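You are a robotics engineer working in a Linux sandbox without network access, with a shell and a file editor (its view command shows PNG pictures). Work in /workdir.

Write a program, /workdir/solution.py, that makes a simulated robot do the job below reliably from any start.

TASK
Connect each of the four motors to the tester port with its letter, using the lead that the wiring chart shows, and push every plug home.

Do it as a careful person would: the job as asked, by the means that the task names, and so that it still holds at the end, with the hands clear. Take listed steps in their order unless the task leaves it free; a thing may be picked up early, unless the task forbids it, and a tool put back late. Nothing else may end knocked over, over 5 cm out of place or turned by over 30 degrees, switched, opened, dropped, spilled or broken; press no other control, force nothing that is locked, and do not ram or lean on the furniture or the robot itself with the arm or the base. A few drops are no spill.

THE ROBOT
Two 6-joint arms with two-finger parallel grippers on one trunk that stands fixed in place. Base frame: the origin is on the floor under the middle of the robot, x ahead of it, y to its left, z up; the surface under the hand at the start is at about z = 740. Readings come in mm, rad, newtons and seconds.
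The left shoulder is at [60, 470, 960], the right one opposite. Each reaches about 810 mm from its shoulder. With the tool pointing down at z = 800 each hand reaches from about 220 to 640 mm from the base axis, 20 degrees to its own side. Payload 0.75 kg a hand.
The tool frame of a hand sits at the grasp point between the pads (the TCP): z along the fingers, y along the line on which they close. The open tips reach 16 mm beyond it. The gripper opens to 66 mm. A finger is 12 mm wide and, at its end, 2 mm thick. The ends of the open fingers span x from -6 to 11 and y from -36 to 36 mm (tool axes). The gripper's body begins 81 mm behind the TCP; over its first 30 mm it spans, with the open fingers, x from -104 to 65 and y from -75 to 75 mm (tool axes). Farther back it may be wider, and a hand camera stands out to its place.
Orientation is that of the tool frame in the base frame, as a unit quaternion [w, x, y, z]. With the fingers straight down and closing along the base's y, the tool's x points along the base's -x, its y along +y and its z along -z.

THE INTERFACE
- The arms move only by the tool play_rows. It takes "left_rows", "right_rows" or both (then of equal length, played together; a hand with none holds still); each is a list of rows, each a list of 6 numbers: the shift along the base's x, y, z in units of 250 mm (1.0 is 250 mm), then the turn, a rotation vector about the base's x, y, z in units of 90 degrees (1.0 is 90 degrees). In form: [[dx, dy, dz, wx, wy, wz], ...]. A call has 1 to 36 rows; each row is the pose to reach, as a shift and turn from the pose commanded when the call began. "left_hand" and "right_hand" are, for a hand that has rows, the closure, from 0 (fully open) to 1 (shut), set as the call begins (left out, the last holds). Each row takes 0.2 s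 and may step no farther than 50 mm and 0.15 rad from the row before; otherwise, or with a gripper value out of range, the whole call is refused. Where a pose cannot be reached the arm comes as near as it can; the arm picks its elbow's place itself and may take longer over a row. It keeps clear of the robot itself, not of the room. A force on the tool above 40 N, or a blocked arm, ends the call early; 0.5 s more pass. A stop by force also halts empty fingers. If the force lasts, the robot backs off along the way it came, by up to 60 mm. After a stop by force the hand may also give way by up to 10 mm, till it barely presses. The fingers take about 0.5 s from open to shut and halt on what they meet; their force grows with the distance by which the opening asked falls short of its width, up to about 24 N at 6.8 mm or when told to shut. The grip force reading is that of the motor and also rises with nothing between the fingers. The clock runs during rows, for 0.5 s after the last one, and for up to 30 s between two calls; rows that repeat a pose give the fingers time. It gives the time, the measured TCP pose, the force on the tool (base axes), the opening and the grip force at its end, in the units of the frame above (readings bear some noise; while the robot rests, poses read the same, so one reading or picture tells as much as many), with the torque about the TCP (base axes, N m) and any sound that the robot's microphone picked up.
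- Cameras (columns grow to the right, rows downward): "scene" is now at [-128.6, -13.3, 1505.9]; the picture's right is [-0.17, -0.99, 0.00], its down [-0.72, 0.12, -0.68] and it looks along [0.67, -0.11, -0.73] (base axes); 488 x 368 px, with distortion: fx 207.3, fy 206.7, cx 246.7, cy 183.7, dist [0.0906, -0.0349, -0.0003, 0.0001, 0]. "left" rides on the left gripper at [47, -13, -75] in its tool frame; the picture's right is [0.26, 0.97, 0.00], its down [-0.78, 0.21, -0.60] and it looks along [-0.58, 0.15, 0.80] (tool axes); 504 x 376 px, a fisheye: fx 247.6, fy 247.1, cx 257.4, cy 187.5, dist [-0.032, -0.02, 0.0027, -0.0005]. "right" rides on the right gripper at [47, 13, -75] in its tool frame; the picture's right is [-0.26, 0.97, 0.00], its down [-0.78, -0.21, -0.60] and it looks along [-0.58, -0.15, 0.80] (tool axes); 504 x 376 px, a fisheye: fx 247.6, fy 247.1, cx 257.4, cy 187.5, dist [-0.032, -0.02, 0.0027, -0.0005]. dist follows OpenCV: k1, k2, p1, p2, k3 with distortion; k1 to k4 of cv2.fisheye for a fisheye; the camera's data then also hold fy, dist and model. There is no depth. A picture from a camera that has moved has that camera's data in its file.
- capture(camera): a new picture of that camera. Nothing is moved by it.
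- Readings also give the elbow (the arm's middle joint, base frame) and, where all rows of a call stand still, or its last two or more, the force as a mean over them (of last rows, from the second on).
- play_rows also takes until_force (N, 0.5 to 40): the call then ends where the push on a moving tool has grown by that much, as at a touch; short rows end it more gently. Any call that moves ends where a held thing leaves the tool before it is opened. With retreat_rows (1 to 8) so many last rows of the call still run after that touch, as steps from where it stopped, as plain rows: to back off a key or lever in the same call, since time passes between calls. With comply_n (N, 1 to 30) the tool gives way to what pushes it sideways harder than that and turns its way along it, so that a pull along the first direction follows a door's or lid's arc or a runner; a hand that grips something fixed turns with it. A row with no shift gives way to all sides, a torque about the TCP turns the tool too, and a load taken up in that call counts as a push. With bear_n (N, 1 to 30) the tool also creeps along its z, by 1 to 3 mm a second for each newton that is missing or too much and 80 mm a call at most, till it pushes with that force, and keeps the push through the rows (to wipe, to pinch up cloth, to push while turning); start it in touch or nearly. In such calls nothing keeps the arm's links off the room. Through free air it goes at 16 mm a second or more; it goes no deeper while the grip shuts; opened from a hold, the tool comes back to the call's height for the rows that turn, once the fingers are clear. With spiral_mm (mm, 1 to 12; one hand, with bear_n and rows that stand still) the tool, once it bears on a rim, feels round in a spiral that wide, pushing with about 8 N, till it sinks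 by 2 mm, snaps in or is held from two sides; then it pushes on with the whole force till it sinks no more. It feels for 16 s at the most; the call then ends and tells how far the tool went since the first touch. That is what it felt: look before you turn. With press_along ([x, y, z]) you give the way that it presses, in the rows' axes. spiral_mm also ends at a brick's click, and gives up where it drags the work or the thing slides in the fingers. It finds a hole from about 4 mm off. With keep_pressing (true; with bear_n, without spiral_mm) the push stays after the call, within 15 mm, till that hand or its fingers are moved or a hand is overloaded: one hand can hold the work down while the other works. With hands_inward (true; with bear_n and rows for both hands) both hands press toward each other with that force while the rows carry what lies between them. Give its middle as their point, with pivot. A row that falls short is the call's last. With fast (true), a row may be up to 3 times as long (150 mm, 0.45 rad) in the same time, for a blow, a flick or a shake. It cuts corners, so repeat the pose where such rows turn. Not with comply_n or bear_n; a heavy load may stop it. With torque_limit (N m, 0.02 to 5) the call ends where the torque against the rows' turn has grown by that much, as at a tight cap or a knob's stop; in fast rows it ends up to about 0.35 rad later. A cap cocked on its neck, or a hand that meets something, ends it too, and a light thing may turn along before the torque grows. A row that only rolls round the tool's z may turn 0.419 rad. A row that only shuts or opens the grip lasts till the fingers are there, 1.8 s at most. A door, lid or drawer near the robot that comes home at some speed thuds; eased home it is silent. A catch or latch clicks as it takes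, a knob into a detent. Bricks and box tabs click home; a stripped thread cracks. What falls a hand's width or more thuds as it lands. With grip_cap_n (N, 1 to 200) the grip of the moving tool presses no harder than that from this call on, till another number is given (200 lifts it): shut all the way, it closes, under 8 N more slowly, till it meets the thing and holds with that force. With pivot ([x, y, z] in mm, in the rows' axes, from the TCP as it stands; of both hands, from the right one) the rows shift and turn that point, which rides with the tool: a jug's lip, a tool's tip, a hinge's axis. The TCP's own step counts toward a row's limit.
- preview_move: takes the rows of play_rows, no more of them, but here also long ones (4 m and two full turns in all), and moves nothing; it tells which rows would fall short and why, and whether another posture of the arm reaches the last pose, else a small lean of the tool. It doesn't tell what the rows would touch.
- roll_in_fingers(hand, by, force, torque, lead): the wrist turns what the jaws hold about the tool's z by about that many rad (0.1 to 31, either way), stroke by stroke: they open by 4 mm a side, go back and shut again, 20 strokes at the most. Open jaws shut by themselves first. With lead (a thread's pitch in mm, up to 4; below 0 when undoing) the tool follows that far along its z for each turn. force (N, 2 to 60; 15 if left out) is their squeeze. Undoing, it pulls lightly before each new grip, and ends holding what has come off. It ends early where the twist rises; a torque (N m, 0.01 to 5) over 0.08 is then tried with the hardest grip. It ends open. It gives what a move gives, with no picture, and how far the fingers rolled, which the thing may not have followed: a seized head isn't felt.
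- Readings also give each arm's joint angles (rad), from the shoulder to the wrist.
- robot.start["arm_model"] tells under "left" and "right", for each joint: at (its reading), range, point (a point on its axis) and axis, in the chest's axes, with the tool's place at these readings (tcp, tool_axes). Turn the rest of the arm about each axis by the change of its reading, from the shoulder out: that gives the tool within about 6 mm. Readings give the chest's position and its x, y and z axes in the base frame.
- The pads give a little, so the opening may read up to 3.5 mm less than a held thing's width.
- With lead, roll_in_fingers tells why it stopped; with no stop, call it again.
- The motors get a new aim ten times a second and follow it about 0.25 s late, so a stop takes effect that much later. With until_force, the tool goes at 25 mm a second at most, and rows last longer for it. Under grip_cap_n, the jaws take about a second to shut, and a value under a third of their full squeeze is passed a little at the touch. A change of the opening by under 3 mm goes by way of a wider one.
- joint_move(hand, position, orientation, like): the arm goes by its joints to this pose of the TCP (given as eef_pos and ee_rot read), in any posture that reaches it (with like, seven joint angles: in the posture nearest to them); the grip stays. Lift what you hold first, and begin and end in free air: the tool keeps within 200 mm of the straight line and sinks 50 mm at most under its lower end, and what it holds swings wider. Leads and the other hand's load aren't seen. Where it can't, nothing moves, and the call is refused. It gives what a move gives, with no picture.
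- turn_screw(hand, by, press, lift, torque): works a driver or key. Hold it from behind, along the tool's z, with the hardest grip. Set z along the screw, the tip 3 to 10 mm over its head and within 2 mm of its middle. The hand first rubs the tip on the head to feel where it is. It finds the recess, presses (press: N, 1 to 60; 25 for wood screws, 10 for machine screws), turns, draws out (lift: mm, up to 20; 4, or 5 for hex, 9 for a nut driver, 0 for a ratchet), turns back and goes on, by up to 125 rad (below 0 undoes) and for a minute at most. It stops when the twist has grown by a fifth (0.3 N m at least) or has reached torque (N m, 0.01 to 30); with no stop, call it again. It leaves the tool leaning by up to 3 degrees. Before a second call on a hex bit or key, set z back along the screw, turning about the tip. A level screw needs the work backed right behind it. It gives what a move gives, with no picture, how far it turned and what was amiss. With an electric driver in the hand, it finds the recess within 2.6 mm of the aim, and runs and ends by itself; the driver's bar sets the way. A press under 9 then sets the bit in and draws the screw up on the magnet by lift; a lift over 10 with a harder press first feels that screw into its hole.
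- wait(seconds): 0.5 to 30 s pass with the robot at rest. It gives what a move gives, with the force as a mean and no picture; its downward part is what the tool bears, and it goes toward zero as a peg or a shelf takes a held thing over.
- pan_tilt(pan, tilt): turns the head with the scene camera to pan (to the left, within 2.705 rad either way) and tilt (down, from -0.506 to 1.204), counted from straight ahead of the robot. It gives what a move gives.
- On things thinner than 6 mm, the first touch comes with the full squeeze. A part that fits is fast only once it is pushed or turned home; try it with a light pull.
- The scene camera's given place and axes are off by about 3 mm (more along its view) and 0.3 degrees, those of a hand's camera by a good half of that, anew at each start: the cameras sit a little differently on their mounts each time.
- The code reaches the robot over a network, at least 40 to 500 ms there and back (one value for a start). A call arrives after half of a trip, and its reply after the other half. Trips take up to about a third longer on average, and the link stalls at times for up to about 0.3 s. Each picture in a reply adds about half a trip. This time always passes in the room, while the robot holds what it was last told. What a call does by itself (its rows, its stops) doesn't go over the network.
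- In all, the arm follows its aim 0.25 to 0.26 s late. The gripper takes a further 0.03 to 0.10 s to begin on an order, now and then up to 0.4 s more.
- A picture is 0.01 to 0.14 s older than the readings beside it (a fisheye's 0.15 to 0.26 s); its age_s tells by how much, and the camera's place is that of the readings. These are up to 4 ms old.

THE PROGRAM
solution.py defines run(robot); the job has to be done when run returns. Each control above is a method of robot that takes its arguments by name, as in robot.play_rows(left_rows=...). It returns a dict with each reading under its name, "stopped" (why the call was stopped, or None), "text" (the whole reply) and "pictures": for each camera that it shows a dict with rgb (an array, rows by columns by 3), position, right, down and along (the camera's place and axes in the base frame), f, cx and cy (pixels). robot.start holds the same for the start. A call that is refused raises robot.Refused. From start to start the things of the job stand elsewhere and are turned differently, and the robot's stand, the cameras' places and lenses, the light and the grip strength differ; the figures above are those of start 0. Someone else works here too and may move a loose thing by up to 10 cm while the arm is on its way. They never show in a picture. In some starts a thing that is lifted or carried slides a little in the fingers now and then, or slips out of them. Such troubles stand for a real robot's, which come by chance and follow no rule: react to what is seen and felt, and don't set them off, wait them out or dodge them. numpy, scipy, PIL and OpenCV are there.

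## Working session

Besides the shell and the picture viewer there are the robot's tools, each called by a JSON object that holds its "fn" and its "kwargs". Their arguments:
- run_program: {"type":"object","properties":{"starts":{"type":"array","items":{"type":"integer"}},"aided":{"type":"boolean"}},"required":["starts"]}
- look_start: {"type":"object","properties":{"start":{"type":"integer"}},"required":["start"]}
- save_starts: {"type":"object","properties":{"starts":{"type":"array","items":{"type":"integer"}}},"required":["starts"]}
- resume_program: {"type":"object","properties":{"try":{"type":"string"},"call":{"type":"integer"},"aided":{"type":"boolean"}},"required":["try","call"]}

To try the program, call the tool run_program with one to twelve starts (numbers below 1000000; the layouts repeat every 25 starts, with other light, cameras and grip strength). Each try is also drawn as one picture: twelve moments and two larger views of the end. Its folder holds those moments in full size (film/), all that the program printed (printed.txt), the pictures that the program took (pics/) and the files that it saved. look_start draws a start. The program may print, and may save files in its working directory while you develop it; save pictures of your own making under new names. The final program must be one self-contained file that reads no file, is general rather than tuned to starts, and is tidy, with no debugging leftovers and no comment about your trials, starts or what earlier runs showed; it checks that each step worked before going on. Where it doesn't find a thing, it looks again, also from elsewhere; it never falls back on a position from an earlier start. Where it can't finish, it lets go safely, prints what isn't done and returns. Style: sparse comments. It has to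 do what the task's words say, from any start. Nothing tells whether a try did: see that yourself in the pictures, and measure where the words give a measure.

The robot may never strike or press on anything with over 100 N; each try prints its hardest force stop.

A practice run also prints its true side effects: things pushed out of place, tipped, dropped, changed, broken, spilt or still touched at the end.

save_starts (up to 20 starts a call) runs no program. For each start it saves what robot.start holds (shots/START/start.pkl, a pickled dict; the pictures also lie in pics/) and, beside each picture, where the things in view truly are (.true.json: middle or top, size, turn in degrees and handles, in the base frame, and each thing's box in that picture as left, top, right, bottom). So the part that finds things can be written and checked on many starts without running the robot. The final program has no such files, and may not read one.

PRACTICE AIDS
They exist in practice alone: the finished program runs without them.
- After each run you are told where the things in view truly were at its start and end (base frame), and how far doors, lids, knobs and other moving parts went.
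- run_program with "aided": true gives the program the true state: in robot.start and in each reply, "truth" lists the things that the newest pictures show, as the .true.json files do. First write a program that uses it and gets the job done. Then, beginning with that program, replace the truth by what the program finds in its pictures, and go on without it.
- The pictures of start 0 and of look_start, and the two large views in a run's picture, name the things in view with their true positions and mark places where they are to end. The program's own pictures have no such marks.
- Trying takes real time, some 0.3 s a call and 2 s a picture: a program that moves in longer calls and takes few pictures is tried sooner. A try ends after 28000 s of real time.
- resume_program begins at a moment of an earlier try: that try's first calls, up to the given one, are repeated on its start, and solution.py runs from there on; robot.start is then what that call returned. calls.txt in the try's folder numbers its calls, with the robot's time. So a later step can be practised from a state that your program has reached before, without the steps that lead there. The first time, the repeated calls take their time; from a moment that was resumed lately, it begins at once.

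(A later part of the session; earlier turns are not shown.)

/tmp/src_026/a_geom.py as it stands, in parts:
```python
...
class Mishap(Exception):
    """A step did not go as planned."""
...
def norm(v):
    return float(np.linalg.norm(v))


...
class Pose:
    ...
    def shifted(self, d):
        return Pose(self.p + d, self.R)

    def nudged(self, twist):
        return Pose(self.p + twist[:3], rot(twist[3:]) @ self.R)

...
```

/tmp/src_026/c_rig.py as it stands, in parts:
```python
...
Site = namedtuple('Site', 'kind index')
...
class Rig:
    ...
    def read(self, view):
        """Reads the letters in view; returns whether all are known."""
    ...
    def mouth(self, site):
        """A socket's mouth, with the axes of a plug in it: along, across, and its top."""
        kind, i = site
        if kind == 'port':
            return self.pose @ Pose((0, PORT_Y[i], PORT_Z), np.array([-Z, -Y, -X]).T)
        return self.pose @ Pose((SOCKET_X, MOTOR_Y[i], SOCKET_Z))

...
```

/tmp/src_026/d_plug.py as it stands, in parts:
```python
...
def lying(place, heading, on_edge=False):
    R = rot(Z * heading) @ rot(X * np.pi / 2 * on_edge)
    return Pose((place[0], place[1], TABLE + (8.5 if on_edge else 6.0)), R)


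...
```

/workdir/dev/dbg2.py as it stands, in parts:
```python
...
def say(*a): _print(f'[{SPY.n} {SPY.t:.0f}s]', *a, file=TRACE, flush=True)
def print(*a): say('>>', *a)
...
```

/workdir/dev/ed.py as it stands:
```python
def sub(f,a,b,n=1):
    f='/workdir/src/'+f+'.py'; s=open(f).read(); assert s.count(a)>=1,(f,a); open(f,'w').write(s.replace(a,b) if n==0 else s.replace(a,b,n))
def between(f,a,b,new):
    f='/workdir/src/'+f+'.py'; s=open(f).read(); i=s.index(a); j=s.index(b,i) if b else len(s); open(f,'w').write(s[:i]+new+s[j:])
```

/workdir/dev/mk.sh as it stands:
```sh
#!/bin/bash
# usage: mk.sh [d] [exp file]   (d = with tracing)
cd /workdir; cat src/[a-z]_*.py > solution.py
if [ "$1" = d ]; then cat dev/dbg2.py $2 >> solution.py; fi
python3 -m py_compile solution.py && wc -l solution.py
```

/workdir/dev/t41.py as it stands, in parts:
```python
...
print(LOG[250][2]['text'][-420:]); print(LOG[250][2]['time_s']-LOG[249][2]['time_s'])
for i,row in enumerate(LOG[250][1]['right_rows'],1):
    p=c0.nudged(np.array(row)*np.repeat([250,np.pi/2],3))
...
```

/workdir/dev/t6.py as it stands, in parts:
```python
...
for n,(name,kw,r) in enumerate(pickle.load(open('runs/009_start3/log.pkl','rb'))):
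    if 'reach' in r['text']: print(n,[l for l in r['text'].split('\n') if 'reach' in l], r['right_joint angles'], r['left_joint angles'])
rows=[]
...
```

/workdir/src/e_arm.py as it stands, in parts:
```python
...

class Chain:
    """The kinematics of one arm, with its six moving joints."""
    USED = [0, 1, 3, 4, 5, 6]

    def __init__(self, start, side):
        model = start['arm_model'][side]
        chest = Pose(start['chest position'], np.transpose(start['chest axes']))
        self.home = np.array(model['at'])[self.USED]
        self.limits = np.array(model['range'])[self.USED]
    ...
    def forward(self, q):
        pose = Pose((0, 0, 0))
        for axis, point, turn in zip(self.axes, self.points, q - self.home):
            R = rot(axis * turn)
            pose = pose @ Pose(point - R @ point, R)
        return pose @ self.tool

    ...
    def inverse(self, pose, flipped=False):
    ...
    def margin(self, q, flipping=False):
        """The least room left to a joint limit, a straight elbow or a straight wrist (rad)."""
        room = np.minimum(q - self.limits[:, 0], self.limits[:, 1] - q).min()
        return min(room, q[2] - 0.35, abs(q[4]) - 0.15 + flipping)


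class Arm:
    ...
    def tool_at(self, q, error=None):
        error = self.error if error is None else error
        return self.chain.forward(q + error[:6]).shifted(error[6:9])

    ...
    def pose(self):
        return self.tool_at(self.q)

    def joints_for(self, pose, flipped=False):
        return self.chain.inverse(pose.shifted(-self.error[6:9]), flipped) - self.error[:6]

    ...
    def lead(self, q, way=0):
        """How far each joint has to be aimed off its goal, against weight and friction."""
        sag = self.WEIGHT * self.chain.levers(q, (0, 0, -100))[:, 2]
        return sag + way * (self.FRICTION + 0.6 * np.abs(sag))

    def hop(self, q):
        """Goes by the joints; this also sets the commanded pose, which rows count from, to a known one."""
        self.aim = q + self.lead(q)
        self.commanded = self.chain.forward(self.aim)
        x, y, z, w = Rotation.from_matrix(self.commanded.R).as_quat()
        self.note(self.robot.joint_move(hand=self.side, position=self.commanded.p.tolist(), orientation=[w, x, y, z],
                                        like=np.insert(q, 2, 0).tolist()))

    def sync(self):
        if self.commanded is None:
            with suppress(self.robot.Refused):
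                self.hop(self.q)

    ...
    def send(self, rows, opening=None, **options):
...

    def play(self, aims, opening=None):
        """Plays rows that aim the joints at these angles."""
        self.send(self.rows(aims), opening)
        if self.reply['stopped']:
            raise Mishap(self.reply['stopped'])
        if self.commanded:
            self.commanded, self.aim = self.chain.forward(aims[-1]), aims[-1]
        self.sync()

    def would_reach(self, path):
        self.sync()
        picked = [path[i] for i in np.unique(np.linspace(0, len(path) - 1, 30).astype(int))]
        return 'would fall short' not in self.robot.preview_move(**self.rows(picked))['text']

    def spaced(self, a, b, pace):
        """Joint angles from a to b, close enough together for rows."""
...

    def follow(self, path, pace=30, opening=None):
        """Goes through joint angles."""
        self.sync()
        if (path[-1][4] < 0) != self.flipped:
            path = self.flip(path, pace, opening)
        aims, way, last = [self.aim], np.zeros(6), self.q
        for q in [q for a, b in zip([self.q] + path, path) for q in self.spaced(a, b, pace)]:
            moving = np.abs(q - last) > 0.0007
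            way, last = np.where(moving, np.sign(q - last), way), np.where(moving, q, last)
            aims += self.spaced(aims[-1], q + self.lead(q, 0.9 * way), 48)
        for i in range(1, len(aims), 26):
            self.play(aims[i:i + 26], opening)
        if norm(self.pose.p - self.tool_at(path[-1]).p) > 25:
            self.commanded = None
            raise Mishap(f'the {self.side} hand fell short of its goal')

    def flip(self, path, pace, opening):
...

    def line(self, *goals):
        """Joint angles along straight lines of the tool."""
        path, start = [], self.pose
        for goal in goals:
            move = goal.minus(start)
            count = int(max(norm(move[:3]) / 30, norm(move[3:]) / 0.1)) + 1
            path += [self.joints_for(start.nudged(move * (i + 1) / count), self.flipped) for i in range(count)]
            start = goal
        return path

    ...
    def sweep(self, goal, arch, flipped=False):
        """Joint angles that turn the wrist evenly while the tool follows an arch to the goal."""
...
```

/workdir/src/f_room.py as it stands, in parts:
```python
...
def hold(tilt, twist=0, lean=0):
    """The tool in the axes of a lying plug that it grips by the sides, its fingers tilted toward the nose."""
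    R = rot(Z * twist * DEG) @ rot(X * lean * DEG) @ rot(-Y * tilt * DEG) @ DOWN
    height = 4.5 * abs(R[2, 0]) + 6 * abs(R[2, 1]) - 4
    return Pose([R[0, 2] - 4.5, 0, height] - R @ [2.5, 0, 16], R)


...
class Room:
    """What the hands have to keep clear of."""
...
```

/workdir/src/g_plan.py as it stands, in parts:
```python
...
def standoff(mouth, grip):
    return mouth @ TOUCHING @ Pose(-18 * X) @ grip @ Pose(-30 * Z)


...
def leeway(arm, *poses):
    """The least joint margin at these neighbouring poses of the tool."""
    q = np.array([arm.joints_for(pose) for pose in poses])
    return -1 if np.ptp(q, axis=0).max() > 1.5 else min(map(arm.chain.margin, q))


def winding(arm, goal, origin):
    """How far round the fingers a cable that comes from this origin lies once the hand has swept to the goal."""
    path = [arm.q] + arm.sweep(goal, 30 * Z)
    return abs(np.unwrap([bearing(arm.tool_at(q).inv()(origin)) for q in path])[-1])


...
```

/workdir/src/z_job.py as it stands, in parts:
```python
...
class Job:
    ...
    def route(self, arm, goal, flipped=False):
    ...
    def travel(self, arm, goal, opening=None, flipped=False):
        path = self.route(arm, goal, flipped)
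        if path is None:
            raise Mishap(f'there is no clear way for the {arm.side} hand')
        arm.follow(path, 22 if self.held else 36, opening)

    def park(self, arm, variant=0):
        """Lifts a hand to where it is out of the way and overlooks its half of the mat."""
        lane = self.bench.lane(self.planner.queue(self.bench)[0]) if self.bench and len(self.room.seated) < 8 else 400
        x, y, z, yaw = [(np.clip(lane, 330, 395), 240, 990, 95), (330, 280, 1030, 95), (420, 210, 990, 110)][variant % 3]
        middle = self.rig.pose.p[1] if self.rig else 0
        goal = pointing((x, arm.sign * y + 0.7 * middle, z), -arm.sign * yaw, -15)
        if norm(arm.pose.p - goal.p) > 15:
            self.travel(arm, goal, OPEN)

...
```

```bash
cd /workdir && cat src/a_geom.py src/d_plug.py; cat dev/dbg2.py; cat dev/ed.py; cat dev/sm.py
```

```text
"""Connects each motor to the tester port with its letter, by the lead that the chart shows."""
from collections import namedtuple
from contextlib import suppress
from itertools import combinations, islice, product

import cv2
import numpy as np
from scipy.optimize import linear_sum_assignment
from scipy.spatial import cKDTree
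from scipy.spatial.transform import Rotation

X, Y, Z = np.eye(3)
DEG = np.pi / 180
TABLE = 740.0


class Mishap(Exception):
    """A step did not go as planned."""


def unit(v):
    return np.asarray(v, float) / (np.linalg.norm(v) + 1e-12)


def norm(v):
    return float(np.linalg.norm(v))


def skew(v):
    return np.array([[0, -v[2], v[1]], [v[2], 0, -v[0]], [-v[1], v[0], 0]])


def rot(vector):
    return cv2.Rodrigues(np.asarray(vector, float))[0]


def rotvec(R):
    return Rotation.from_matrix(R).as_rotvec()


def squared_up(R):
    u, _, vt = np.linalg.svd(R)
    return u @ vt


def angle_about(axis, a, b):
    return np.arctan2(axis @ skew(a) @ b, a @ b - (a @ axis) * (b @ axis))


def corners(low, high):
    return np.array([[x, y, z] for x in (low[0], high[0]) for y in (low[1], high[1])
                     for z in (low[2], high[2])], float)


def lattice(low, high, step):
    axes = [np.linspace(a, b, int(np.ceil((b - a) / step)) + 1) for a, b in zip(low, high)]
    return np.array(list(product(*axes)))


class Pose:
    def __init__(self, p, R=np.eye(3)):
        self.p, self.R = np.array(p, float), np.array(R, float)

    def __matmul__(self, other):
        return Pose(self.p + self.R @ other.p, self.R @ other.R)

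    def __call__(self, points):
        return np.asarray(points, float) @ self.R.T + self.p

    def inv(self):
        return Pose(-self.p @ self.R, self.R.T)

    def shifted(self, d):
        return Pose(self.p + d, self.R)

    def nudged(self, twist):
        return Pose(self.p + twist[:3], rot(twist[3:]) @ self.R)

    def minus(self, other):
        return np.r_[self.p - other.p, rotvec(self.R @ other.R.T)]


def robust_fit(residuals, start, covariance, scale=2.0):
    """Fits parameters with a zero-mean prior to outlier-ridden rows of residuals."""
    white = np.linalg.inv(np.linalg.cholesky(covariance))
    step = 1e-3 * np.sqrt(np.diag(covariance))
    x = np.array(start, float)
    for _ in range(6):
        r = residuals(x)
        size = np.linalg.norm(r, axis=1, keepdims=True)
        weight = 1 / np.sqrt(1 + (size / max(scale, 1.5 * np.median(size))) ** 2)
        J = np.array([((residuals(x + d) - r) * weight).ravel() for d in np.diag(step)]).T / step
        information = J.T @ J + white.T @ white
        change = np.linalg.solve(information, J.T @ (r * weight).ravel() + white.T @ white @ x)
        x -= change
        if change @ information @ change < 0.01:
            break
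    return x, np.linalg.inv(information)


# A plug's axes: x toward its nose, y across its width, z through its thickness.
BODY_LOW, BODY_HIGH, ROUNDING = np.array([-16.0, -8.1, -5.65]), np.array([7.0, 8.1, 5.65]), 0.5
NOSE_LOW, NOSE_HIGH = np.array([7.0, -6.2, -2.8]), np.array([15.0, 6.2, 2.8])
BOOT_LOW, BOOT_HIGH = np.array([-23.5, -3.0, -3.0]), np.array([-16.0, 3.0, 3.0])
BODY = corners(BODY_LOW, BODY_HIGH)
NOSE, BOOT = corners(NOSE_LOW, NOSE_HIGH), corners(BOOT_LOW, BOOT_HIGH)
STUB = corners((-36, -1.6, -2.6), (-24, 1.6, 0.6))
SEATED, TOUCHING = Pose(-8.0 * X), Pose(-15.0 * X)


def lying(place, heading, on_edge=False):
    R = rot(Z * heading) @ rot(X * np.pi / 2 * on_edge)
    return Pose((place[0], place[1], TABLE + (8.5 if on_edge else 6.0)), R)


def crosses(eye, points, low, high):
    """Whether the sight lines from the eye to the points pass through a box."""
    d = points - eye + 1e-9
    a, b = (low - eye) / d, (high - eye) / d
    enter, leave = np.minimum(a, b).max(-1), np.maximum(a, b).min(-1)
    return (enter < leave) & (enter < 1) & (leave > 0)


def sketch(view, pose, low, high):
    """Blurred silhouettes of a plug's body, lead, nose and boot in a box of the picture."""
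    size = tuple(int(v) for v in high - low)
    labels = np.zeros((size[1] * 3, size[0] * 3), np.uint8)
    parts = sorted(enumerate((BODY, STUB, NOSE, BOOT), 1),
                   key=lambda part: -norm(pose(part[1].mean(0)) - view.pose.p))
    for label, points in parts:
        uv = (view.project(pose(points)) - low) * 3 + 1
        cv2.fillConvexPoly(labels, cv2.convexHull(np.int32(np.clip(uv, -3000, 3000) * 8)), label, shift=3)
    layers = np.dstack([labels == i for i in (1, 2, 3, 4)]).astype(np.float32)
    return cv2.GaussianBlur(cv2.resize(layers, size, interpolation=cv2.INTER_AREA), (0, 0), 1.1)


def match_plug(view, colour, pose, slack):
    """Slides a plug of this pose by up to slack mm over the picture: best score and shift."""
    scale = view.f[0] / norm(pose.p - view.pose.p)
    uv = view.project(pose(np.vstack([NOSE, BODY, STUB])))
    rim, reach = int(2 + 4 * scale), int(1 + slack * scale)
    low, high = uv.min(0).astype(int) - rim - 1, uv.max(0).astype(int) + rim + 3
    if max(high - low) > 350:
        return 0.0, np.zeros(2)
    shrink = max(1, int(scale))
    layers = sketch(view, pose, low, high)
    solid = np.uint8(layers[..., [0, 2, 3]].sum(2) > 0.3)
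    window = np.maximum(cv2.dilate(solid, np.ones((2 * rim + 1,) * 2)), layers[..., 1] > 0.1)
    shape = layers[..., 0] + 0.8 * layers[..., 1]
    seen, share, light = (cut(image, low - reach, high + reach) for image in
                          (view.clear, view.share(colour), view.rgb.min(2) / view.white.min()))

    def slide(image, kernel):
        return cv2.matchTemplate(image[::shrink, ::shrink], np.float32(kernel[::shrink, ::shrink]), cv2.TM_CCORR)
    share, area = share * seen, (shape[::shrink, ::shrink] ** 2).sum()
    expected = 0.8 * slide(seen, shape ** 2) + 0.2 * area
    score = 2 * slide(share, shape) / (expected + slide(share * share, window) + 1e-6)
    nose, boot = ((slide(np.minimum(light, 1.3) * seen, layers[..., i]) + 1.5) / (slide(seen, layers[..., i]) + 2)
                  for i in (2, 3))
    score *= 0.85 + 0.15 * np.clip(1.5 * (nose - boot), -1, 1)
    _, best, _, at = cv2.minMaxLoc(score)
    return best, np.array(at) * shrink - reach


def find_plugs(view, colour, low, high, edgewise=False):
    """Plugs of a colour that lie on the bench within a rectangle: (score, pose), best first."""
    pitch = 2.0
    xs, ys = (np.arange(a - 30, b + 30, pitch) for a, b in zip(low, high))
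    grid = np.dstack([*np.meshgrid(xs, ys), np.full((len(ys), len(xs)), TABLE + 7)])
    top = view.sample(view.share(colour) * view.clear, view.project(grid))
    blob = cv2.GaussianBlur(top, (0, 0), 5 / pitch) - cv2.GaussianBlur(top, (0, 0), 22 / pitch)
    blob *= (grid[..., :2] >= low).all(2) & (grid[..., :2] <= high).all(2)
    peaks = np.argwhere((blob == cv2.dilate(blob, np.ones((11, 11)))) & (blob > 0.16))
    found = []
    for i, j in sorted(peaks, key=lambda at: -blob[tuple(at)])[:5]:
        def trial(place, heading, on_edge, slack):
            pose = lying(place, heading, on_edge) @ Pose(4.5 * X)
            score, shift = match_plug(view, colour, pose, slack)
            middle = pose(-4.5 * X)
            return score, view.on_level(view.project(middle) + shift, middle[2]), heading, on_edge
        best = max((trial(grid[i, j], h * DEG, False, 9) for h in range(0, 360, 15)), key=lambda t: t[0])
        score, place, heading, on_edge = max(
            (trial(best[1], best[2] + h * DEG, e, 4) for h in range(-12, 13, 4) for e in range(1 + edgewise)),
            key=lambda t: t[0])
        pose = lying(place, heading, on_edge) @ Pose(4.5 * X)
        found.append((score, pose))
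    found.sort(key=lambda f: -f[0])
    return [f for n, f in enumerate(found) if all(norm(f[1].p - g[1].p) > 16 for g in found[:n])]


def outline(eye):
    """Points on the outline of a plug's body as seen from the eye, and their outward normals."""
    low, high = BODY_LOW + ROUNDING, BODY_HIGH - ROUNDING
    points, normals = [], []
    for k in range(3):
        i, j = (k + 1) % 3, (k + 2) % 3
        for a, sa in ((low[i], -1), (high[i], 1)):
            for b, sb in ((low[j], -1), (high[j], 1)):
                if (sa * (eye[i] - a) > 0) != (sb * (eye[j] - b) > 0):
                    p = np.zeros((int(high[k] - low[k]) - 1, 3))
                    p[:, i], p[:, j], p[:, k] = a, b, np.linspace(low[k] + 1, high[k] - 1, len(p))
                    n = unit(np.cross(np.eye(3)[k], p[0] - eye))
                    n *= np.sign(n[i] * sa + n[j] * sb)
                    points.append(p + ROUNDING * n)
                    normals.append(np.tile(n, (len(p), 1)))
    points, normals = np.vstack(points), np.vstack(normals)
    hidden = (crosses(eye, points, NOSE_LOW - [-1, 1, 1], NOSE_HIGH + 1)
              | crosses(eye, points, BOOT_LOW - [15, 1, 1], BOOT_HIGH + [-1, 1, 1]))
    return points[~hidden], normals[~hidden]


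def fit_plug(view, colour, prior, spread, start=None, reaches=(7, 4, 3)):
    """Fits a plug's outline; spread is the prior's uncertainty in the plug's axes (mm, degrees).

    Returns the pose and the length of outline, in mm, that agrees with it."""
    tint, share = view.tint(colour), view.share(colour)
    covariance = np.diag(np.r_[spread[:3], np.multiply(spread[3:], DEG)] ** 2)
    x = (prior.inv() @ (start or prior)).minus(Pose((0, 0, 0)))

    def placed(x):
        return prior @ Pose(x[:3], rot(x[3:]))
    for reach in reaches:
        pose = placed(x)
        points, normals = outline(pose.inv()(view.pose.p))
        uv = view.project(pose(points))
        out = view.project(pose(points + 0.3 * normals)) - uv
        out /= np.linalg.norm(out, axis=1, keepdims=True)
        steps = np.arange(-reach - 2, reach + 2.1, 0.5)
        line = uv[:, None] + steps[:, None] * out[:, None]
        side = out[:, None, ::-1] * [1, -1]
        profile = sum(view.sample(tint, line + s * side) for s in (-1, 0, 1)) / 3
        drop = cv2.GaussianBlur(profile[:, :-4] - profile[:, 4:], (5, 1), 1.2)
        member = view.sample(share, line)
        leaves = cv2.dilate(member[:, :-4] - member[:, 4:], np.ones((1, 7))) > 0.2
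        at = np.clip((drop * leaves).argmax(1), 1, drop.shape[1] - 2)
        row = np.arange(len(at))
        a, b, c = (drop[row, at + d] for d in (-1, 0, 1))
        good = (b > 0.03) & (b >= a) & (b >= c) & leaves[row, at]
        for d in (-3, 3):
            good &= view.sample(view.open, line[row, at + 2] + d * out) > 0.99
        if good.sum() < 12:
            return pose, 0
        edge = uv + out * (steps[at + 2] + 0.25 * (a - c) / np.minimum(a - 2 * b + c, -1e-6))[:, None]
        points, edge, out = points[good], edge[good], out[good]

        def misses(x):
            return ((view.project(placed(x)(points)) - edge) * out).sum(1, keepdims=True) / 0.6
        x, _ = robust_fit(misses, x, covariance, 1.0)
    return placed(x), int((np.abs(misses(x)) < 1.5).sum())




# ---- development tracing ----
import pickle, time, traceback, sys, types
np.set_printoptions(suppress=True, linewidth=190, precision=1)
LOG = []
class Spy:
    def __init__(s, robot):
        s._r = robot; s.start = robot.start; s.Refused = robot.Refused; s.truth = robot.start.get('truth'); s.n = 0; s.t = 0
        LOG.append(('start', {}, robot.start))
    def __getattr__(s, name):
        def call(**kw):
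            r = getattr(s._r, name)(**kw); s.n += 1
            if r.get('truth') is not None: s.truth = r['truth']
            s.t = r.get('time_s', s.t)
            LOG.append((name, kw, r))
            known = ('time_s', 'left_', 'right_', 'chest', 'head pan', 'left joints', 'right joints', 'taken', 'stops so')
            ex = [l[:200] for l in r.get('text', '').split('\n') if l and not l.startswith(known)]
            if ex and not (name == 'preview_move' and 'short' not in ex[0]): say('  !', name, ex)
            return r
        return call
SPY = None
TRACE = open('trace.txt', 'w')
_print = print
def say(*a): _print(f'[{SPY.n} {SPY.t:.0f}s]', *a, file=TRACE, flush=True)
def print(*a): say('>>', *a)
def hd(p): return np.r_[p.p, heading(p) / DEG].round().astype(int).tolist()
def tp(colour): return [(*map(int, t['centre']), int((t['yaw'] + 270) % 360 - 180), t['tilt']) for t in SPY.truth or [] if t['name'] == colour + ' motor plug']
def df(a, b):
    d = (b.inv() @ a).minus(Pose((0, 0, 0))); return np.r_[d[:3], d[3:] / DEG]
VIEWS = []
def wrap(owner, name, after=None, before=None):
    f = owner[name] if isinstance(owner, dict) else getattr(owner, name)
    def g(*a, **k):
        pre = before(*a, **k) if before else None
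        r = f(*a, **k)
        if after: after(r, pre, *a, **k)
        return r
    owner.__setitem__(name, g) if isinstance(owner, dict) else setattr(owner, name, g)
G = globals()
def _fix(r, pre, arm, view, rig, **k):
    d = arm.pose.minus(pre); say('  fix', arm.side, len(r), np.r_[d[:3], d[3:] / DEG])
    VIEWS.append((len(LOG) - 1, arm.side, view.pose.p, view.pose.R, arm.pose.p, arm.pose.R, arm.opening, view.white))
wrap(Arm, 'fix', _fix, lambda arm, *a, **k: arm.pose)
wrap(Arm, 'find_tips', lambda r, pre, arm, v: say('  tips', r, arm.error[9:12]))
def _ap(r, pre, arm, g, run_up, w):
    q = arm.joints_for(g); u = unit(run_up); out = []
    for name, kw, rep in LOG[pre + 2::2]:
        a = Arm.__new__(Arm); a.heard_pop = False; a.side, a.chain, a.error = arm.side, arm.chain, arm.error; a.note(rep); m = a.pose.p - g.p
        out.append(round(norm(m - u * (m @ u)), 1))
    say('  approach', out, arm.pose.p - g.p, 'F', arm.force)
wrap(Arm, 'approach', _ap, lambda *a: SPY.n)
wrap(Arm, 'stay', lambda r, pre, arm, **k: say('  stay', {a: b for a, b in k.items() if a != 'press_along'}, 'opening', arm.opening, 'moved', arm.pose.p - pre.p), lambda arm, **k: arm.pose)
wrap(G, 'find_rig', lambda r, pre, v: say('rig', r and hd(r)))
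wrap(G, 'fit_plug', lambda r, pre, v, c, prior, sp, *a, **k: sp[1] > 0.6 and say('  fit', r[1], df(r[0], prior), 'at', r[0].p, tp(c)))
wrap(G, 'crowding', lambda r, pre, v, c, p: norm(p.p - v.pose.p) < 190 and say('  crowding', int(r)))
wrap(G, 'stand_out', lambda r, pre, v, c, h: say('  out', c, h.p.round(), round(r, 1), tp(c)))
def _bench(r, pre, b, c):
    if not pre: say('  bench', c, [(round(float(p.score), 2), hd(p.pose)) for p in r], tp(c))
wrap(Bench, 'plugs', _bench, lambda b, c: c in b.found)
def _att(job, step):
    keep(job)
    say('STEP', step.colour, 'CABLE' * step.by_cable, hd(step.place), step.grasp.arm.side, step.grasp[1:], step.site and job.name(step.site), step.spot and hd(step.spot))
wrap(Job, 'attempt', None, _att)
_m = sys.modules['solmod'] = types.ModuleType('solmod')
for _k, _c in list(G.items()):
    if isinstance(_c, type) and _c.__module__ == __name__: _c.__module__ = 'solmod'; setattr(_m, _k, _c)
SAVED = {}
def keep(job):
    SAVED[SPY.n] = pickle.dumps(dict(arms=[{k: v for k, v in a.__dict__.items() if k != 'robot'} for a in job.arms], rig=job.rig.pose, letters=job.rig.letters,
                                     seated=job.room.seated, wiring=job.planner.wiring))
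_run = run
def run(robot):
    global SPY
    SPY = Spy(robot); t0 = time.process_time()
    try:
        _run(SPY)
    except Exception:
        say(traceback.format_exc()); _print('CRASH')
    finally:
        say('END cpu', round(time.process_time() - t0))
        pickle.dump(LOG, open('log.pkl', 'wb')); pickle.dump(SAVED, open('state.pkl', 'wb')); pickle.dump(VIEWS, open('views.pkl', 'wb'))
def sub(f,a,b,n=1):
    f='/workdir/src/'+f+'.py'; s=open(f).read(); assert s.count(a)>=1,(f,a); open(f,'w').write(s.replace(a,b) if n==0 else s.replace(a,b,n))
def between(f,a,b,new):
    f='/workdir/src/'+f+'.py'; s=open(f).read(); i=s.index(a); j=s.index(b,i) if b else len(s); open(f,'w').write(s[:i]+new+s[j:])
import re,sys,glob
# compact story of each try
for pat in sys.argv[1:]:
  for d in sorted(glob.glob(f'/workdir/runs/{pat}*'),key=lambda d:int(d.split('start')[1])):
    out=[]; last=''
    for l in open(d+'/trace.txt'):
        m=re.match(r'\[(\d+) (\d+)s\] (.*)',l)
        if not m:
            if 'Error' in l: out.append(l.strip())
            continue
        n,t,x=m.groups(); x=x.strip()
        if x.startswith('STEP'):
            k=re.match(r'STEP (\w)\w+ (\w*) *\[.*?\] (\w)\w+ \(.*?\) (\w+ ?\w?)',x)
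            out.append(f"\n  {n}:{k[1]}{k[3].upper()} {k[2]}{'move' if k[4].startswith('None') else k[4]}")
        elif 'since the first touch' in x: out.append('+' if 'snap' in x else 'PUSH' if last.startswith('stay') else 'MISS')
        elif x.startswith('>>') and 'chart' not in x and not re.match(r'>> (motor|port) .: \w+ lead',x): out.append(f'<{n} {x[3:110]}>')
        elif x.startswith('!') and 'preview' not in x and 'out of reach' not in x: out.append(f'!{n} {x[2:90]}')
        elif x.startswith('END'): out.append(f'\n  END {t}s')
        last=x
    s=' '.join(out); s=re.sub(r'(\+|move) \n ',r'\1',s)
    print(d.split('/')[-1],s)
```

```bash
cd /workdir && ls runs | tail -30 | tr '\n' ' '; echo; grep -h "out of reach" runs/02[6-9]*/trace.txt runs/03*/trace.txt | grep -v preview | cut -c1-260 | head -20; cat dev/t40.py | head -30; python3 dev/sm.py 033
```

```text
024_start4 024_start5 024_start6 024_start7 024_start8 025_start2 026_start0 026_start1 026_start3 026_start4 026_start6 026_start7 027_start1 027_start7 028_start7 029_start7 030_start4 031_start4 032_start2 032_start3 032_start4 032_start5 032_start8 032_start9 033_start2 033_start3 033_start4 033_start5 033_start8 033_start9 
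[35 77s]   ! play_rows ["right hand out of reach, approached as far as the arm can: row 6 (row 6: the arm would meet the robot's body; short by 9.0 mm and 0.0 rad)"]
[233 378s]   ! play_rows ["left hand out of reach, approached as far as the arm can: row 6 (row 6: the arm would meet the robot's body; short by 6.0 mm and 0.0 rad)"]
[250 491s]   ! play_rows ["right hand out of reach, approached as far as the arm can: row 18 (row 18: the arm can't take that pose from this posture; short by 3.0 mm and 0.017 rad)"]
exec(open('/workdir/dev/lib.py').read())
import re
for run in ('033_start2','033_start9','033_start8'):
    LOG,views,S,rig=load_run(run)
    for n,(name,kw,r) in enumerate(LOG):
        if name=='joint_move':
            side=kw['hand']; p=next(l[2] for l in LOG[n-1::-1] if side+'_joint angles' in l[2])
            a,b=np.array(p[side+'_joint angles']),np.array(r[side+'_joint angles'])
            if np.abs(a-b).max()>0.1: print(run,n,side,a[[0,1,3,4,5,6]],b[[0,1,3,4,5,6]],np.array(kw['like'])[[4,5,6]],np.array(p[side+'_eef_pos']).round(),round(r['time_s']-p['time_s'],1))
    for l in open(f'/workdir/runs/{run}/trace.txt'):
        if 'no way' in l:
            n=int(l[1:].split()[0]); p=LOG[n][2]; side='left' if p['left_opening']<20 else 'right'
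            print('REFUSED',n,LOG[n][0],np.array(p[side+'_joint angles'])[[0,1,3,4,5,6]],p[side+'_eef_pos'])
033_start2 
  26:gL motor Y + 52:gL port Y + 83:yR motor E MISS MISS + 137:yL port E <145 yellow lead: it found no way there; nothing moved> 
  156:yL port E <164 yellow lead: it found no way there; nothing moved> 
  174:yL move 192:yL port E + 223:rL motor X + 254:rL port X MISS + 301:bR motor Z MISS MISS + 360:bL port Z + END 774s
033_start3 
  28:gL move 44:gL motor Y + 72:gL port Y + 98:rL motor X + 130:rL port X <135 red lead: the fingers closed to 10.9 mm> 
  141:rL port X <146 red lead: the fingers closed to 10.9 mm> 
  152:rL port X <159 red lead: the fingers closed to 10.9 mm> 
  165:rR move 181:rL port X + 212:yR motor E + 240:yR port E + 273:bR motor Z + 298:bR port Z + END 666s
033_start4 
  26:gL motor Y + 52:gL port Y + 84:yR motor E + 116:yR port E + 148:rL motor X + 176:rL port X + 211:bR motor Z + 238:bR port Z + END 490s
033_start5 
  28:gL motor Y + 60:gL port Y + 94:yR motor E + 126:yR port E + 150:rL motor X + 186:rL port X + 211:bR motor Z + 239:bR port Z + END 603s
033_start8 
  26:gL motor Y + 52:gL CABLEmove 70:gL port Y + 102:yL move 118:yL move 132:yR motor E + 160:yL port E + 192:rL motor X + 219:rL port X + 249:bR motor Z + 278:bL port Z + END 578s
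033_start9 
  26:yR move 42:yR motor E + 70:yR CABLEmove 84:yR port E <91 yellow lead: the fingers closed to 10.0 mm> 
  97:yR port E <108 yellow lead: the fingers closed to 10.8 mm> 
  114:yR port E <121 yellow lead: the fingers closed to 11.1 mm> 
  127:yR move 145:yR port E + 168:gL motor Y + 199:gR port Y <209 green lead: it found no way there; nothing moved> 
  220:gR port Y + 257:bR motor Z + 282:bR port Z + 306:rL motor X + 337:rR port X <345 red lead: it found no way there; nothing moved> 
  355:rR port X <367 red lead: it found no way there; nothing moved> 
  377:rR port X <385 red lead: it found no way there; nothing moved> 
  397:rR move 413:rR port X + END 838s
```

```bash
cd /workdir && ls dev | tr '\n' ' '; echo; cat dev/lib.py; ls -t dev/x*.py | head -1 | xargs cat; sed -n 1,60p src/c_rig.py
```

```text
ba0.py ba1.py base.py cam.py col.py dbg.py dbg2.py e1.py e2.py e3.py e4.py e5.py ed.py fm.py kin.py lay.py lib.py mk.sh mont.py off.py plot.py rig.py sm.py t1.py t10.py t11.py t12.py t13.py t14.py t15.py t16.py t17.py t18.py t19.py t2.py t20.py t21.py t22.py t23.py t24.py t25.py t26.py t27.py t28.py t29.py t3.py t30.py t31.py t32.py t33.py t34.py t35.py t36.py t37.py t38.py t39.py t4.py t40.py t41.py t5.py t6.py t7.py t8.py t9.py x1.py x2.py x3.py x4.py 
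import glob,pickle,json,time,sys
for _f in sorted(glob.glob('/workdir/src/[a-z]_*.py')): exec(compile(open(_f).read(),_f,'exec'))
np.set_printoptions(suppress=True,linewidth=170,precision=2)
def start(s): return pickle.load(open(f'/workdir/shots/{s}/start.pkl','rb'))
def truth(s):
    T={}
    for c in ['scene','left','right']:
        for t in json.load(open(f'/workdir/shots/{s}/pics/000_{c}.true.json'))['things']: T[(t['name'],tuple(t['centre']))]=t
    return list(T.values())
def rig_dy(s):
    for t in truth(s):
        if t['name']=='fan bridge': return t['centre'][1]+470
    return {2:50,5:0,15:0,12:-50,1:100}.get(s)
def std_rig(dy):
    r=Rig(Pose((541.7,-11+dy,740)))
    for i in range(4): r.name(Site('port',i),'XYZE'[i]); r.name(Site('motor',i),'YXEZ'[i])
    return r
def draw_plug(im,view,pose,k=1,col=(255,0,255),off=(0,0)):
    for B in (corners(BODY_LOW,BODY_HIGH),NOSE,BOOT):
        uv=((view.project(pose(B))-off+.5)*k-.5)
        cv2.polylines(im,[cv2.convexHull(np.int32(uv*8))],True,col,1,cv2.LINE_AA,3)
def crop(v,c,half=50,k=6,gamma=0.6):
    off=np.int32(c)-half; im=cut(np.float32(255*(v.rgb/255)**gamma),off,off+2*half)
    return np.ascontiguousarray(np.uint8(np.clip(cv2.resize(im,None,fx=k,fy=k,interpolation=cv2.INTER_CUBIC),0,255))[...,::-1]),off

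import types
def load_run(run):
    m=sys.modules['solmod']=types.ModuleType('solmod')
    for k,c in list(globals().items()):
        if isinstance(c,type): setattr(m,k,c)
    d=f'/workdir/runs/{run}/'
    LOG=pickle.load(open(d+'log.pkl','rb')); V=pickle.load(open(d+'views.pkl','rb')); S={k:pickle.loads(v) for k,v in pickle.load(open(d+'state.pkl','rb')).items()}
    s0=S[min(S)]; rig=Rig(s0['rig'])
    for site,l in s0['letters'].items(): rig.name(site,l)
    views={}
    for n,side,cp,cR,tp,tR,op,white in V:
        v=View(LOG[n][2]['pictures'][side]); v.pose=Pose(cp,cR); v.white=white; v.tool=Pose(tp,tR); v.opening=op; v.side=side; v.n=n
        v.hide([v.tool(p) for p in fingers(op)]); views[n]=v
    return LOG,views,S,rig
def big(v,k=2,gamma=0.7):
    return np.ascontiguousarray(np.uint8(np.clip(cv2.resize(np.float32(255*(v.rgb/255)**gamma),None,fx=k,fy=k,interpolation=cv2.INTER_CUBIC),0,255))[...,::-1])
def outl(im,mask,k,col):
    cs,_=cv2.findContours(cv2.resize(np.uint8(mask),None,fx=k,fy=k,interpolation=cv2.INTER_NEAREST),cv2.RETR_LIST,cv2.CHAIN_APPROX_NONE); cv2.drawContours(im,cs,-1,col,1)
import re
def _run(robot):
    job = Job(robot); L, R = job.arms
    for a in job.arms: job.park(a)
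    out = []
    for a in job.arms: a.stay(opening=AJAR)
    rng = np.random.default_rng(0)
    def probe(arm, R0, y, z):
        xs = np.arange(360, 119, -8)
        qs = [arm.joints_for(Pose((x, y, z), R0)) for x in xs]
        ok = [arm.chain.margin(q) > 0.02 for q in qs] + [False]
        n = ok.index(False)
        if n < 3 or np.abs(np.diff(qs[:n], axis=0)).max() > 0.5: return None
        pre = arm.sweep(Pose((xs[0], y, z), R0), 30 * Z)
        pre = [pre[i] for i in np.unique(np.linspace(0, len(pre) - 2, 5).astype(int))]
        t = robot.preview_move(**arm.rows(pre + qs[:n]))['text']
        m = re.search(r'row (\d+): ([^;]*); short by ([\d.]+)', t)
        k = int(m[1]) - len(pre) - 1 if m else n
        out.append((arm.side, R0, y, z, xs[:n], k, m[2] if m else '', qs[:n]))
        return None if k < 0 else (int(xs[min(k, n - 1)]), m[2][14:22] if m else 'ok')
    for z in (760, 810, 870):
        for yaw in (0, 90, -90):
            say(z, yaw, [probe(L, pointing((0, 0, 0), yaw).R, y, z) for y in (-100, 0, 100, 200, 300, 400)])
    for i in range(260):
        arm = job.arms[i % 2]
        place = lying((0, arm.sign * rng.uniform(-120, 400)), rng.choice([-90, 90]) * DEG + rng.normal() * 0.5)
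        tool = place @ hold(rng.uniform(-30, 41), rng.choice([0, 0, 180]), rng.uniform(-35, 35))
        probe(arm, tool.R, tool.p[1], tool.p[2] + rng.choice([0, 0, 45]))
    pickle.dump(out, open('probe.pkl', 'wb'))
# The test rig, measured from the middle of the row of ports at bench level.
PORT_Y, PORT_Z = (57.0, 19.0, -19.0, -57.0), 35.0
MOTOR_Y, SOCKET_X, SOCKET_Z = (210.2, 128.0, -128.0, -210.2), -27.3, 37.9
LABEL_X, FLAG_Z = -21.4, 90.0
LETTERS = 'XYZE'
Site = namedtuple('Site', 'kind index')
SITES = [Site(kind, i) for kind in ('motor', 'port') for i in range(4)]
GLYPHS = {
    'X': [(25, -50), (0, -10), (-25, -50), (-47, -50), (-13, 3), (-44, 50), (-22, 50), (0, 15),
          (22, 50), (44, 50), (14, 3), (47, -50)],
    'Y': [(10, -9), (10, -50), (-10, -50), (-10, -9), (-46, 50), (-24, 50), (0, 8), (24, 50), (46, 50)],
    'Z': [(40, -50), (-40, -50), (-40, -35), (14, 34), (-35, 34), (-35, 50), (37, 50), (37, 35),
          (-17, -34), (40, -34)],
    'E': [(-39, -50), (-39, 50), (40, 50), (40, 34), (-18, 34), (-18, 9), (36, 9), (36, -8),
          (-18, -8), (-18, -34), (43, -34), (43, -50)]}
TEXELS = 8


def rectangle(width, height):
    return np.array([(-width, -height), (width, -height), (width, height), (-width, height)]) / 2


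def pattern(ground, *outlines):
    """A texture, 40 mm square, whose shade flips inside each of the nested outlines."""
    side = 40 * TEXELS + 1
    image = np.full((4 * side, 4 * side), 255 * ground, np.uint8)
    for i, outline in enumerate(outlines):
        cv2.fillPoly(image, [np.int32((outline + 20) * TEXELS * 4 + 2)], 255 * ((ground + i + 1) % 2))
    return cv2.resize(image, (side, side), interpolation=cv2.INTER_AREA).astype(np.float32) / 255


def glyph(letter, width, height):
    return np.array(GLYPHS[letter]) * [width / 100, height / 100]


def distinctness(scores):
    second, best = np.sort(scores)[-2:]
    return min(best - second, best - 0.6)


def assign(scores):
    """One letter for each row of scores, or none if the reading is in doubt."""
    rows, columns = linear_sum_assignment(scores, maximize=True)
    sure = sum(np.argmax(scores[i]) == j and distinctness(scores[i]) > 0.1 for i, j in zip(rows, columns))
    return [LETTERS[j] for j in columns] if sure == len(rows) else []


class Mark:
    """A flat light-and-dark pattern on the rig."""

    def __init__(self, kind, index, pose, size, texture):
        self.kind, self.index, self.pose, self.size, self.texture = kind, index, pose, size, texture

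    def expect(self, view):
        """Where and how the mark should appear: box corners, picture and mask."""
        eye = self.pose.inv() @ view.pose
        if eye.p[2] < 0.2 * norm(eye.p) or -eye.p @ eye.R[:, 2] < 0.5 * norm(eye.p):
            return None
        uv = view.project(self.pose(np.c_[rectangle(*self.size), np.zeros(4)]))
        low = np.maximum(uv.min(0).astype(int) - 3, 0)
```

```bash
cd /workdir && cat > /tmp/e1.py <<'EOF'
exec(open('/workdir/dev/ed.py').read())
between('e_arm', "    def follow(self, path", "    def line(self", '''    def follow(self, path, pace=30, opening=None):
        """Goes through joint angles."""
        self.sync()
        aims, way, last = [self.aim], np.zeros(6), self.q
        for q in [q for a, b in zip([self.q] + path, path) for q in self.spaced(a, b, pace)]:
            moving = np.abs(q - last) > 0.0007
            way, last = np.where(moving, np.sign(q - last), way), np.where(moving, q, last)
            aims += self.spaced(aims[-1], q + self.lead(q, 0.9 * way), 48)
        aims = skirting(aims)
        for i in range(0, len(aims), 26):
            self.play(aims[i:i + 26], opening)
        if norm(self.pose.p - self.tool_at(path[-1]).p) > 25:
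            self.commanded = None
            raise Mishap(f'the {self.side} hand fell short of its goal')

''')
sub('e_arm', "class Chain:", '''def skirting(aims, bend=0.055):
    """The aims after the first, changed so that the wrist passes its straight position within one row."""
    def bent(q, like):
        return np.r_[q[:4], np.copysign(max(abs(q[4]), bend) if like is None else bend, like or q[4]), q[5]]
    rows = []
    for a, b in zip(aims, aims[1:]):
        rows += [bent(a, a[4]), bent(a, b[4])] * int(a[4] * b[4] < 0) + [bent(b, None)]
    return rows


class Chain:''')
EOF
python3 /tmp/e1.py
cat > dev/x5.py <<'EOF'
def _run(robot):
    job = Job(robot); job.rig = Rig(Pose((541.7, -11, 740))); job.room = Room(job.rig)
    for a in job.arms: job.park(a)
    rng = np.random.default_rng(0); res = []
    for arm in job.arms:
        n = 0
        for i in range(400):
            site = Site('port', int(rng.integers(4))); grip = hold(36)
            goal = standoff(job.rig.mouth(site), grip).shifted(Z * 40 + Y * rng.choice([0, 50, -50, 100, -100]))
            place = lying((rng.uniform(250, 430), arm.sign * rng.uniform(-80, 300)), rng.uniform(-np.pi, np.pi)).shifted(90 * Z)
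            if leeway(arm, place @ grip) < 0.07 or arm.chain.margin(arm.joints_for(goal, True)) < 0.05: continue
            q0 = arm.q; arm.q = arm.joints_for(place @ grip)
            w = winding(arm, goal, job.rig.pose((-60, arm.sign * 170, 40))); path = arm.sweep(goal, 30 * Z, True); first = arm.q; arm.q = q0
            if w < np.pi or min(arm.chain.margin(q, True) for q in path) < 0.03: continue
            aims = [first] + [q for a, b in zip([first] + path, path) for q in arm.spaced(a, b, 22)]
            k = next(j for j, q in enumerate(aims) if q[4] < 0)
            aims = aims[max(k - 8, 0):k + 10]
            try: arm.travel = None; arm.follow([aims[0]], 36)
            except Mishap as m: say('fail', m); continue
            out = []
            for rows in (aims[1:], skirting(aims, 0.04), skirting(aims, 0.055), skirting(aims, 0.07)):
                try: t = robot.preview_move(**arm.rows(rows))['text']; out.append(t[:150] if 'would fall short' in t else 'ok')
                except robot.Refused as r: out.append(str(r)[:80])
            say(arm.side, round(min(abs(q[4]) for q in aims), 3), aims[min(k, 8)] * 10, out)
            n += 1
            if n == 30: break
        job.park(arm)
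EOF
dev/mk.sh d dev/x5.py
```

```text
1740 solution.py
```

{"fn": "run_program", "kwargs": {"starts": [0]}}

```text
start 0: the program ran to its end; ended at 252 s after 316 calls; force stops 0; side effects: none; picture: runs/034_start0/film.png
truly, at the start (base frame, mm): blue motor lead middle [275.0, 10.0, 743.0]; blue motor plug middle [258.0, 201.0, 746.0], turned 5.0 degrees; blue motor plug middle [292.0, -182.0, 746.0], turned -175.0 degrees; red motor lead middle [359.0, 33.0, 743.0]; red motor plug middle [376.0, 224.0, 746.0], turned -5.0 degrees; red motor plug middle [342.0, -158.0, 746.0], turned 175.0 degrees; yellow motor lead middle [394.0, -132.0, 743.0]; yellow motor plug middle [368.0, 58.0, 746.0], turned 8.0 degrees; yellow motor plug middle [420.0, -322.0, 746.0], turned -172.0 degrees; green motor lead middle [447.0, -46.0, 744.0]; green motor plug middle [499.0, 138.0, 746.0], turned -14.0 degrees; green motor plug middle [382.0, -226.0, 746.0], turned 156.0 degrees; control board middle [455.0, -435.0, 750.0], turned -93.0 degrees; fan bridge middle [305.0, -470.0, 750.0], turned -87.0 degrees; wiring chart middle [720.0, -5.0, 873.0], turned -96.0 degrees; towel tray middle [440.0, 455.0, 752.0], turned -90.0 degrees
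truly, at the end (base frame, mm): blue motor lead middle [275.0, 10.0, 743.0]; blue motor plug middle [258.0, 201.0, 746.0], turned 5.0 degrees; blue motor plug middle [292.0, -182.0, 746.0], turned -175.0 degrees; red motor lead middle [359.0, 33.0, 743.0]; red motor plug middle [376.0, 224.0, 746.0], turned -5.0 degrees; red motor plug middle [342.0, -158.0, 746.0], turned 175.0 degrees; yellow motor lead middle [394.0, -132.0, 743.0]; yellow motor plug middle [368.0, 58.0, 746.0], turned 8.0 degrees; yellow motor plug middle [420.0, -322.0, 746.0], turned -172.0 degrees; green motor lead middle [447.0, -46.0, 744.0]; green motor plug middle [499.0, 138.0, 746.0], turned -14.0 degrees; green motor plug middle [382.0, -226.0, 746.0], turned 156.0 degrees; control board middle [455.0, -435.0, 750.0], turned -93.0 degrees; towel tray middle [440.0, 455.0, 752.0], turned -90.0 degrees; fan bridge middle [305.0, -470.0, 750.0], turned -87.0 degrees; wiring chart middle [720.0, -5.0, 873.0], turned -96.0 degrees
```

```bash
cd /workdir && grep -v "preview_move" runs/034_start0/trace.txt | cut -c1-330 | grep -v "\['ok', 'ok', 'ok', 'ok'\]" | head -30; grep -c "\['ok', 'ok', 'ok', 'ok'\]" runs/034_start0/trace.txt
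```

```text
[316 252s] END cpu 20
60
```

```bash
cd /workdir && cat > dev/t42.py <<'EOF'
exec(open('/workdir/dev/lib.py').read())
LOG=pickle.load(open('/workdir/runs/027_start7/log.pkl','rb'))
ch=Chain(LOG[0][2],'right'); print(ch.limits.T)
for n in range(247,252):
    name,kw,r=LOG[n]; print(n,name,np.array(r.get('right_joint angles',[0]*7))[[0,1,3,4,5,6]],len(kw.get('right_rows',[])))
# commanded pose
cmd=None
for n in range(0,251):
    name,kw,r=LOG[n]
    if name=='joint_move' and kw['hand']=='right':
        w,x,y,z=kw['orientation']; cmd=Pose(kw['position'],Rotation.from_quat([x,y,z,w]).as_matrix())
    if name=='play_rows' and 'right_rows' in kw:
        rows=np.array(kw['right_rows'])*np.repeat([250,np.pi/2],3)
        if n==250:
            np.set_printoptions(precision=3)
            for i,row in enumerate(rows): print(i+1,ch.inverse(cmd.nudged(row),i>=18))
        cmd=cmd.nudged(rows[-1])
EOF
python3 dev/t42.py
```

```text
[[-3.05 -1.82  0.03 -3.05 -1.83 -3.05]
 [ 3.05  1.22  3.11  3.05  2.2   3.05]]
247 play_rows [ 0.97  0.8   1.52 -0.52  1.28  2.5 ] 4
248 play_rows [ 0.97  0.81  1.51 -0.52  1.28  2.5 ] 3
249 play_rows [ 0.97  0.7   1.54 -0.5   1.35  2.46] 4
250 play_rows [0.79 0.47 1.87 1.08 0.03 1.87] 26
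251 joint_move [0.79 0.47 1.87 1.07 0.03 1.87] 0
1 [ 0.942  0.646  1.556 -0.446  1.292  2.442]
2 [ 0.916  0.618  1.568 -0.389  1.241  2.424]
3 [ 0.889  0.59   1.58  -0.332  1.19   2.406]
4 [ 0.863  0.562  1.592 -0.276  1.139  2.388]
5 [ 0.834  0.535  1.615 -0.2    1.071  2.364]
6 [ 0.804  0.509  1.637 -0.124  1.003  2.34 ]
7 [ 0.775  0.482  1.66  -0.048  0.935  2.316]
8 [0.756 0.466 1.685 0.027 0.866 2.292]
9 [0.737 0.449 1.71  0.103 0.798 2.268]
10 [0.718 0.432 1.736 0.179 0.73  2.244]
11 [0.711 0.423 1.759 0.255 0.661 2.22 ]
12 [0.704 0.415 1.782 0.331 0.593 2.196]
13 [0.697 0.406 1.806 0.407 0.525 2.172]
14 [0.709 0.405 1.831 0.52  0.423 2.136]
15 [0.717 0.404 1.856 0.633 0.321 2.1  ]
16 [0.741 0.44  1.864 0.745 0.219 2.065]
17 [0.765 0.451 1.872 0.857 0.117 2.03 ]
18 [0.798 0.474 1.84  0.951 0.015 2.013]
19 [ 0.832  0.497  1.825  1.089 -0.087  1.951]
20 [ 0.869  0.532  1.784  1.2   -0.189  1.917]
21 [ 0.906  0.568  1.743  1.313 -0.291  1.882]
22 [ 0.94   0.617  1.669  1.425 -0.393  1.846]
23 [ 0.974  0.666  1.596  1.538 -0.495  1.81 ]
24 [ 0.999  0.728  1.487  1.651 -0.596  1.774]
25 [ 1.024  0.789  1.377  1.764 -0.698  1.738]
26 [ 1.032  0.839  1.276  1.84  -0.766  1.714]
```

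```bash
cd /workdir && cat > /tmp/e1.py <<'EOF'
exec(open('/workdir/dev/ed.py').read())
sub('a_geom', '''def unit(v):''', '''class Shortfall(Mishap):
    """An arm could not follow its rows to the end."""


def unit(v):''')
between('e_arm', "def skirting(", "class Chain:", '''def skirting(aims):
    """The aims after the first, changed so that the wrist passes its straight position within one row."""
    def bent(q, angle):
        return np.r_[q[:4], np.copysign(max(abs(angle), 0.055), angle), q[5]]
    rows = []
    for a, b in zip(aims, aims[1:]):
        if a[4] * b[4] < 0:
            rows += [bent(a, 0.01 * a[4]), bent(a, 0.01 * b[4])]
        rows.append(bent(b, b[4]))
    return rows


''')
between('e_arm', "    def play(self, aims", "    def would_reach", '''    def play(self, aims, opening=None):
        """Plays rows that aim the joints at these angles, as far as the arm can follow them."""
        for i in range(0, len(aims), 26):
            self.send(self.rows(aims[i:i + 26]), opening)
            if self.reply['stopped']:
                raise Mishap(self.reply['stopped'])
            if not self.commanded:
                return self.sync()
            self.aim = aims[i:i + 26][-1]
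            self.commanded = self.chain.forward(self.aim)

''')
sub('e_arm', '''        aims = skirting(aims)
        for i in range(0, len(aims), 26):
            self.play(aims[i:i + 26], opening)
''', '''        self.play(skirting(aims), opening)
''')
sub('e_arm', "            raise Mishap(f'the {self.side} hand fell short", "            raise Shortfall(f'the {self.side} hand fell short")
between('z_job', "        path = self.route(arm, goal, flipped)\n        if path is None", "    def park(", '''        for _ in range(2):
            if path := self.route(arm, goal, flipped):
                with suppress(Shortfall):
                    return arm.follow(path, 22 if self.held else 36, opening)
        raise Mishap(f'there is no clear way for the {arm.side} hand')

''')
EOF
python3 /tmp/e1.py
cat > dev/x5.py <<'EOF'
def _run(robot):
    job = Job(robot); job.rig = Rig(Pose((541.7, -11, 740))); job.room = Room(job.rig)
    for a in job.arms: job.park(a)
    arm = job.arms[1]
    A = np.array([[0.717,0.404,1.856,0.633,0.321,2.1],[0.741,0.44,1.864,0.745,0.219,2.065],[0.765,0.451,1.872,0.857,0.117,2.03],[0.798,0.474,1.84,0.951,0.015,2.013],[0.832,0.497,1.825,1.089,-0.087,1.951],[0.869,0.532,1.784,1.2,-0.189,1.917]])
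    arm.follow([A[0]], 36)
    for rows in (list(A[1:]), skirting(list(A))): say(robot.preview_move(**arm.rows(rows))['text'][:150])
    arm.play(skirting([arm.aim] + list(A[1:]))); say(arm.q * 10, arm.flipped)
    job.park(arm)
    rng = np.random.default_rng(1); res = []
    for arm in job.arms:
        n = 0
        for i in range(400):
            site = Site('port', int(rng.integers(4))); grip = hold(36)
            goal = standoff(job.rig.mouth(site), grip).shifted(Z * 40 + Y * rng.choice([0, 50, -50, 100, -100]))
            place = lying((rng.uniform(250, 430), arm.sign * rng.uniform(-80, 300)), rng.uniform(-np.pi, np.pi)).shifted(90 * Z)
            if leeway(arm, place @ grip) < 0.07 or arm.chain.margin(arm.joints_for(goal, True)) < 0.05: continue
            q0 = arm.q; arm.q = arm.joints_for(place @ grip)
            w = winding(arm, goal, job.rig.pose((-60, arm.sign * 170, 40))); path = arm.sweep(goal, 30 * Z, True); first = arm.q; arm.q = q0
            if w < np.pi or min(arm.chain.margin(q, True) for q in path) < 0.03: continue
            try:
                arm.follow(arm.sweep(place @ grip, 50 * Z), 36)
                arm.follow(arm.sweep(goal, 30 * Z, True), 22)
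                say(arm.side, arm.flipped, arm.pose.p - goal.p)
            except Mishap as m: say('fail', m)
            n += 1
            if n == 25: break
        job.park(arm)
EOF
dev/mk.sh d dev/x5.py
```

```text
1748 solution.py
```

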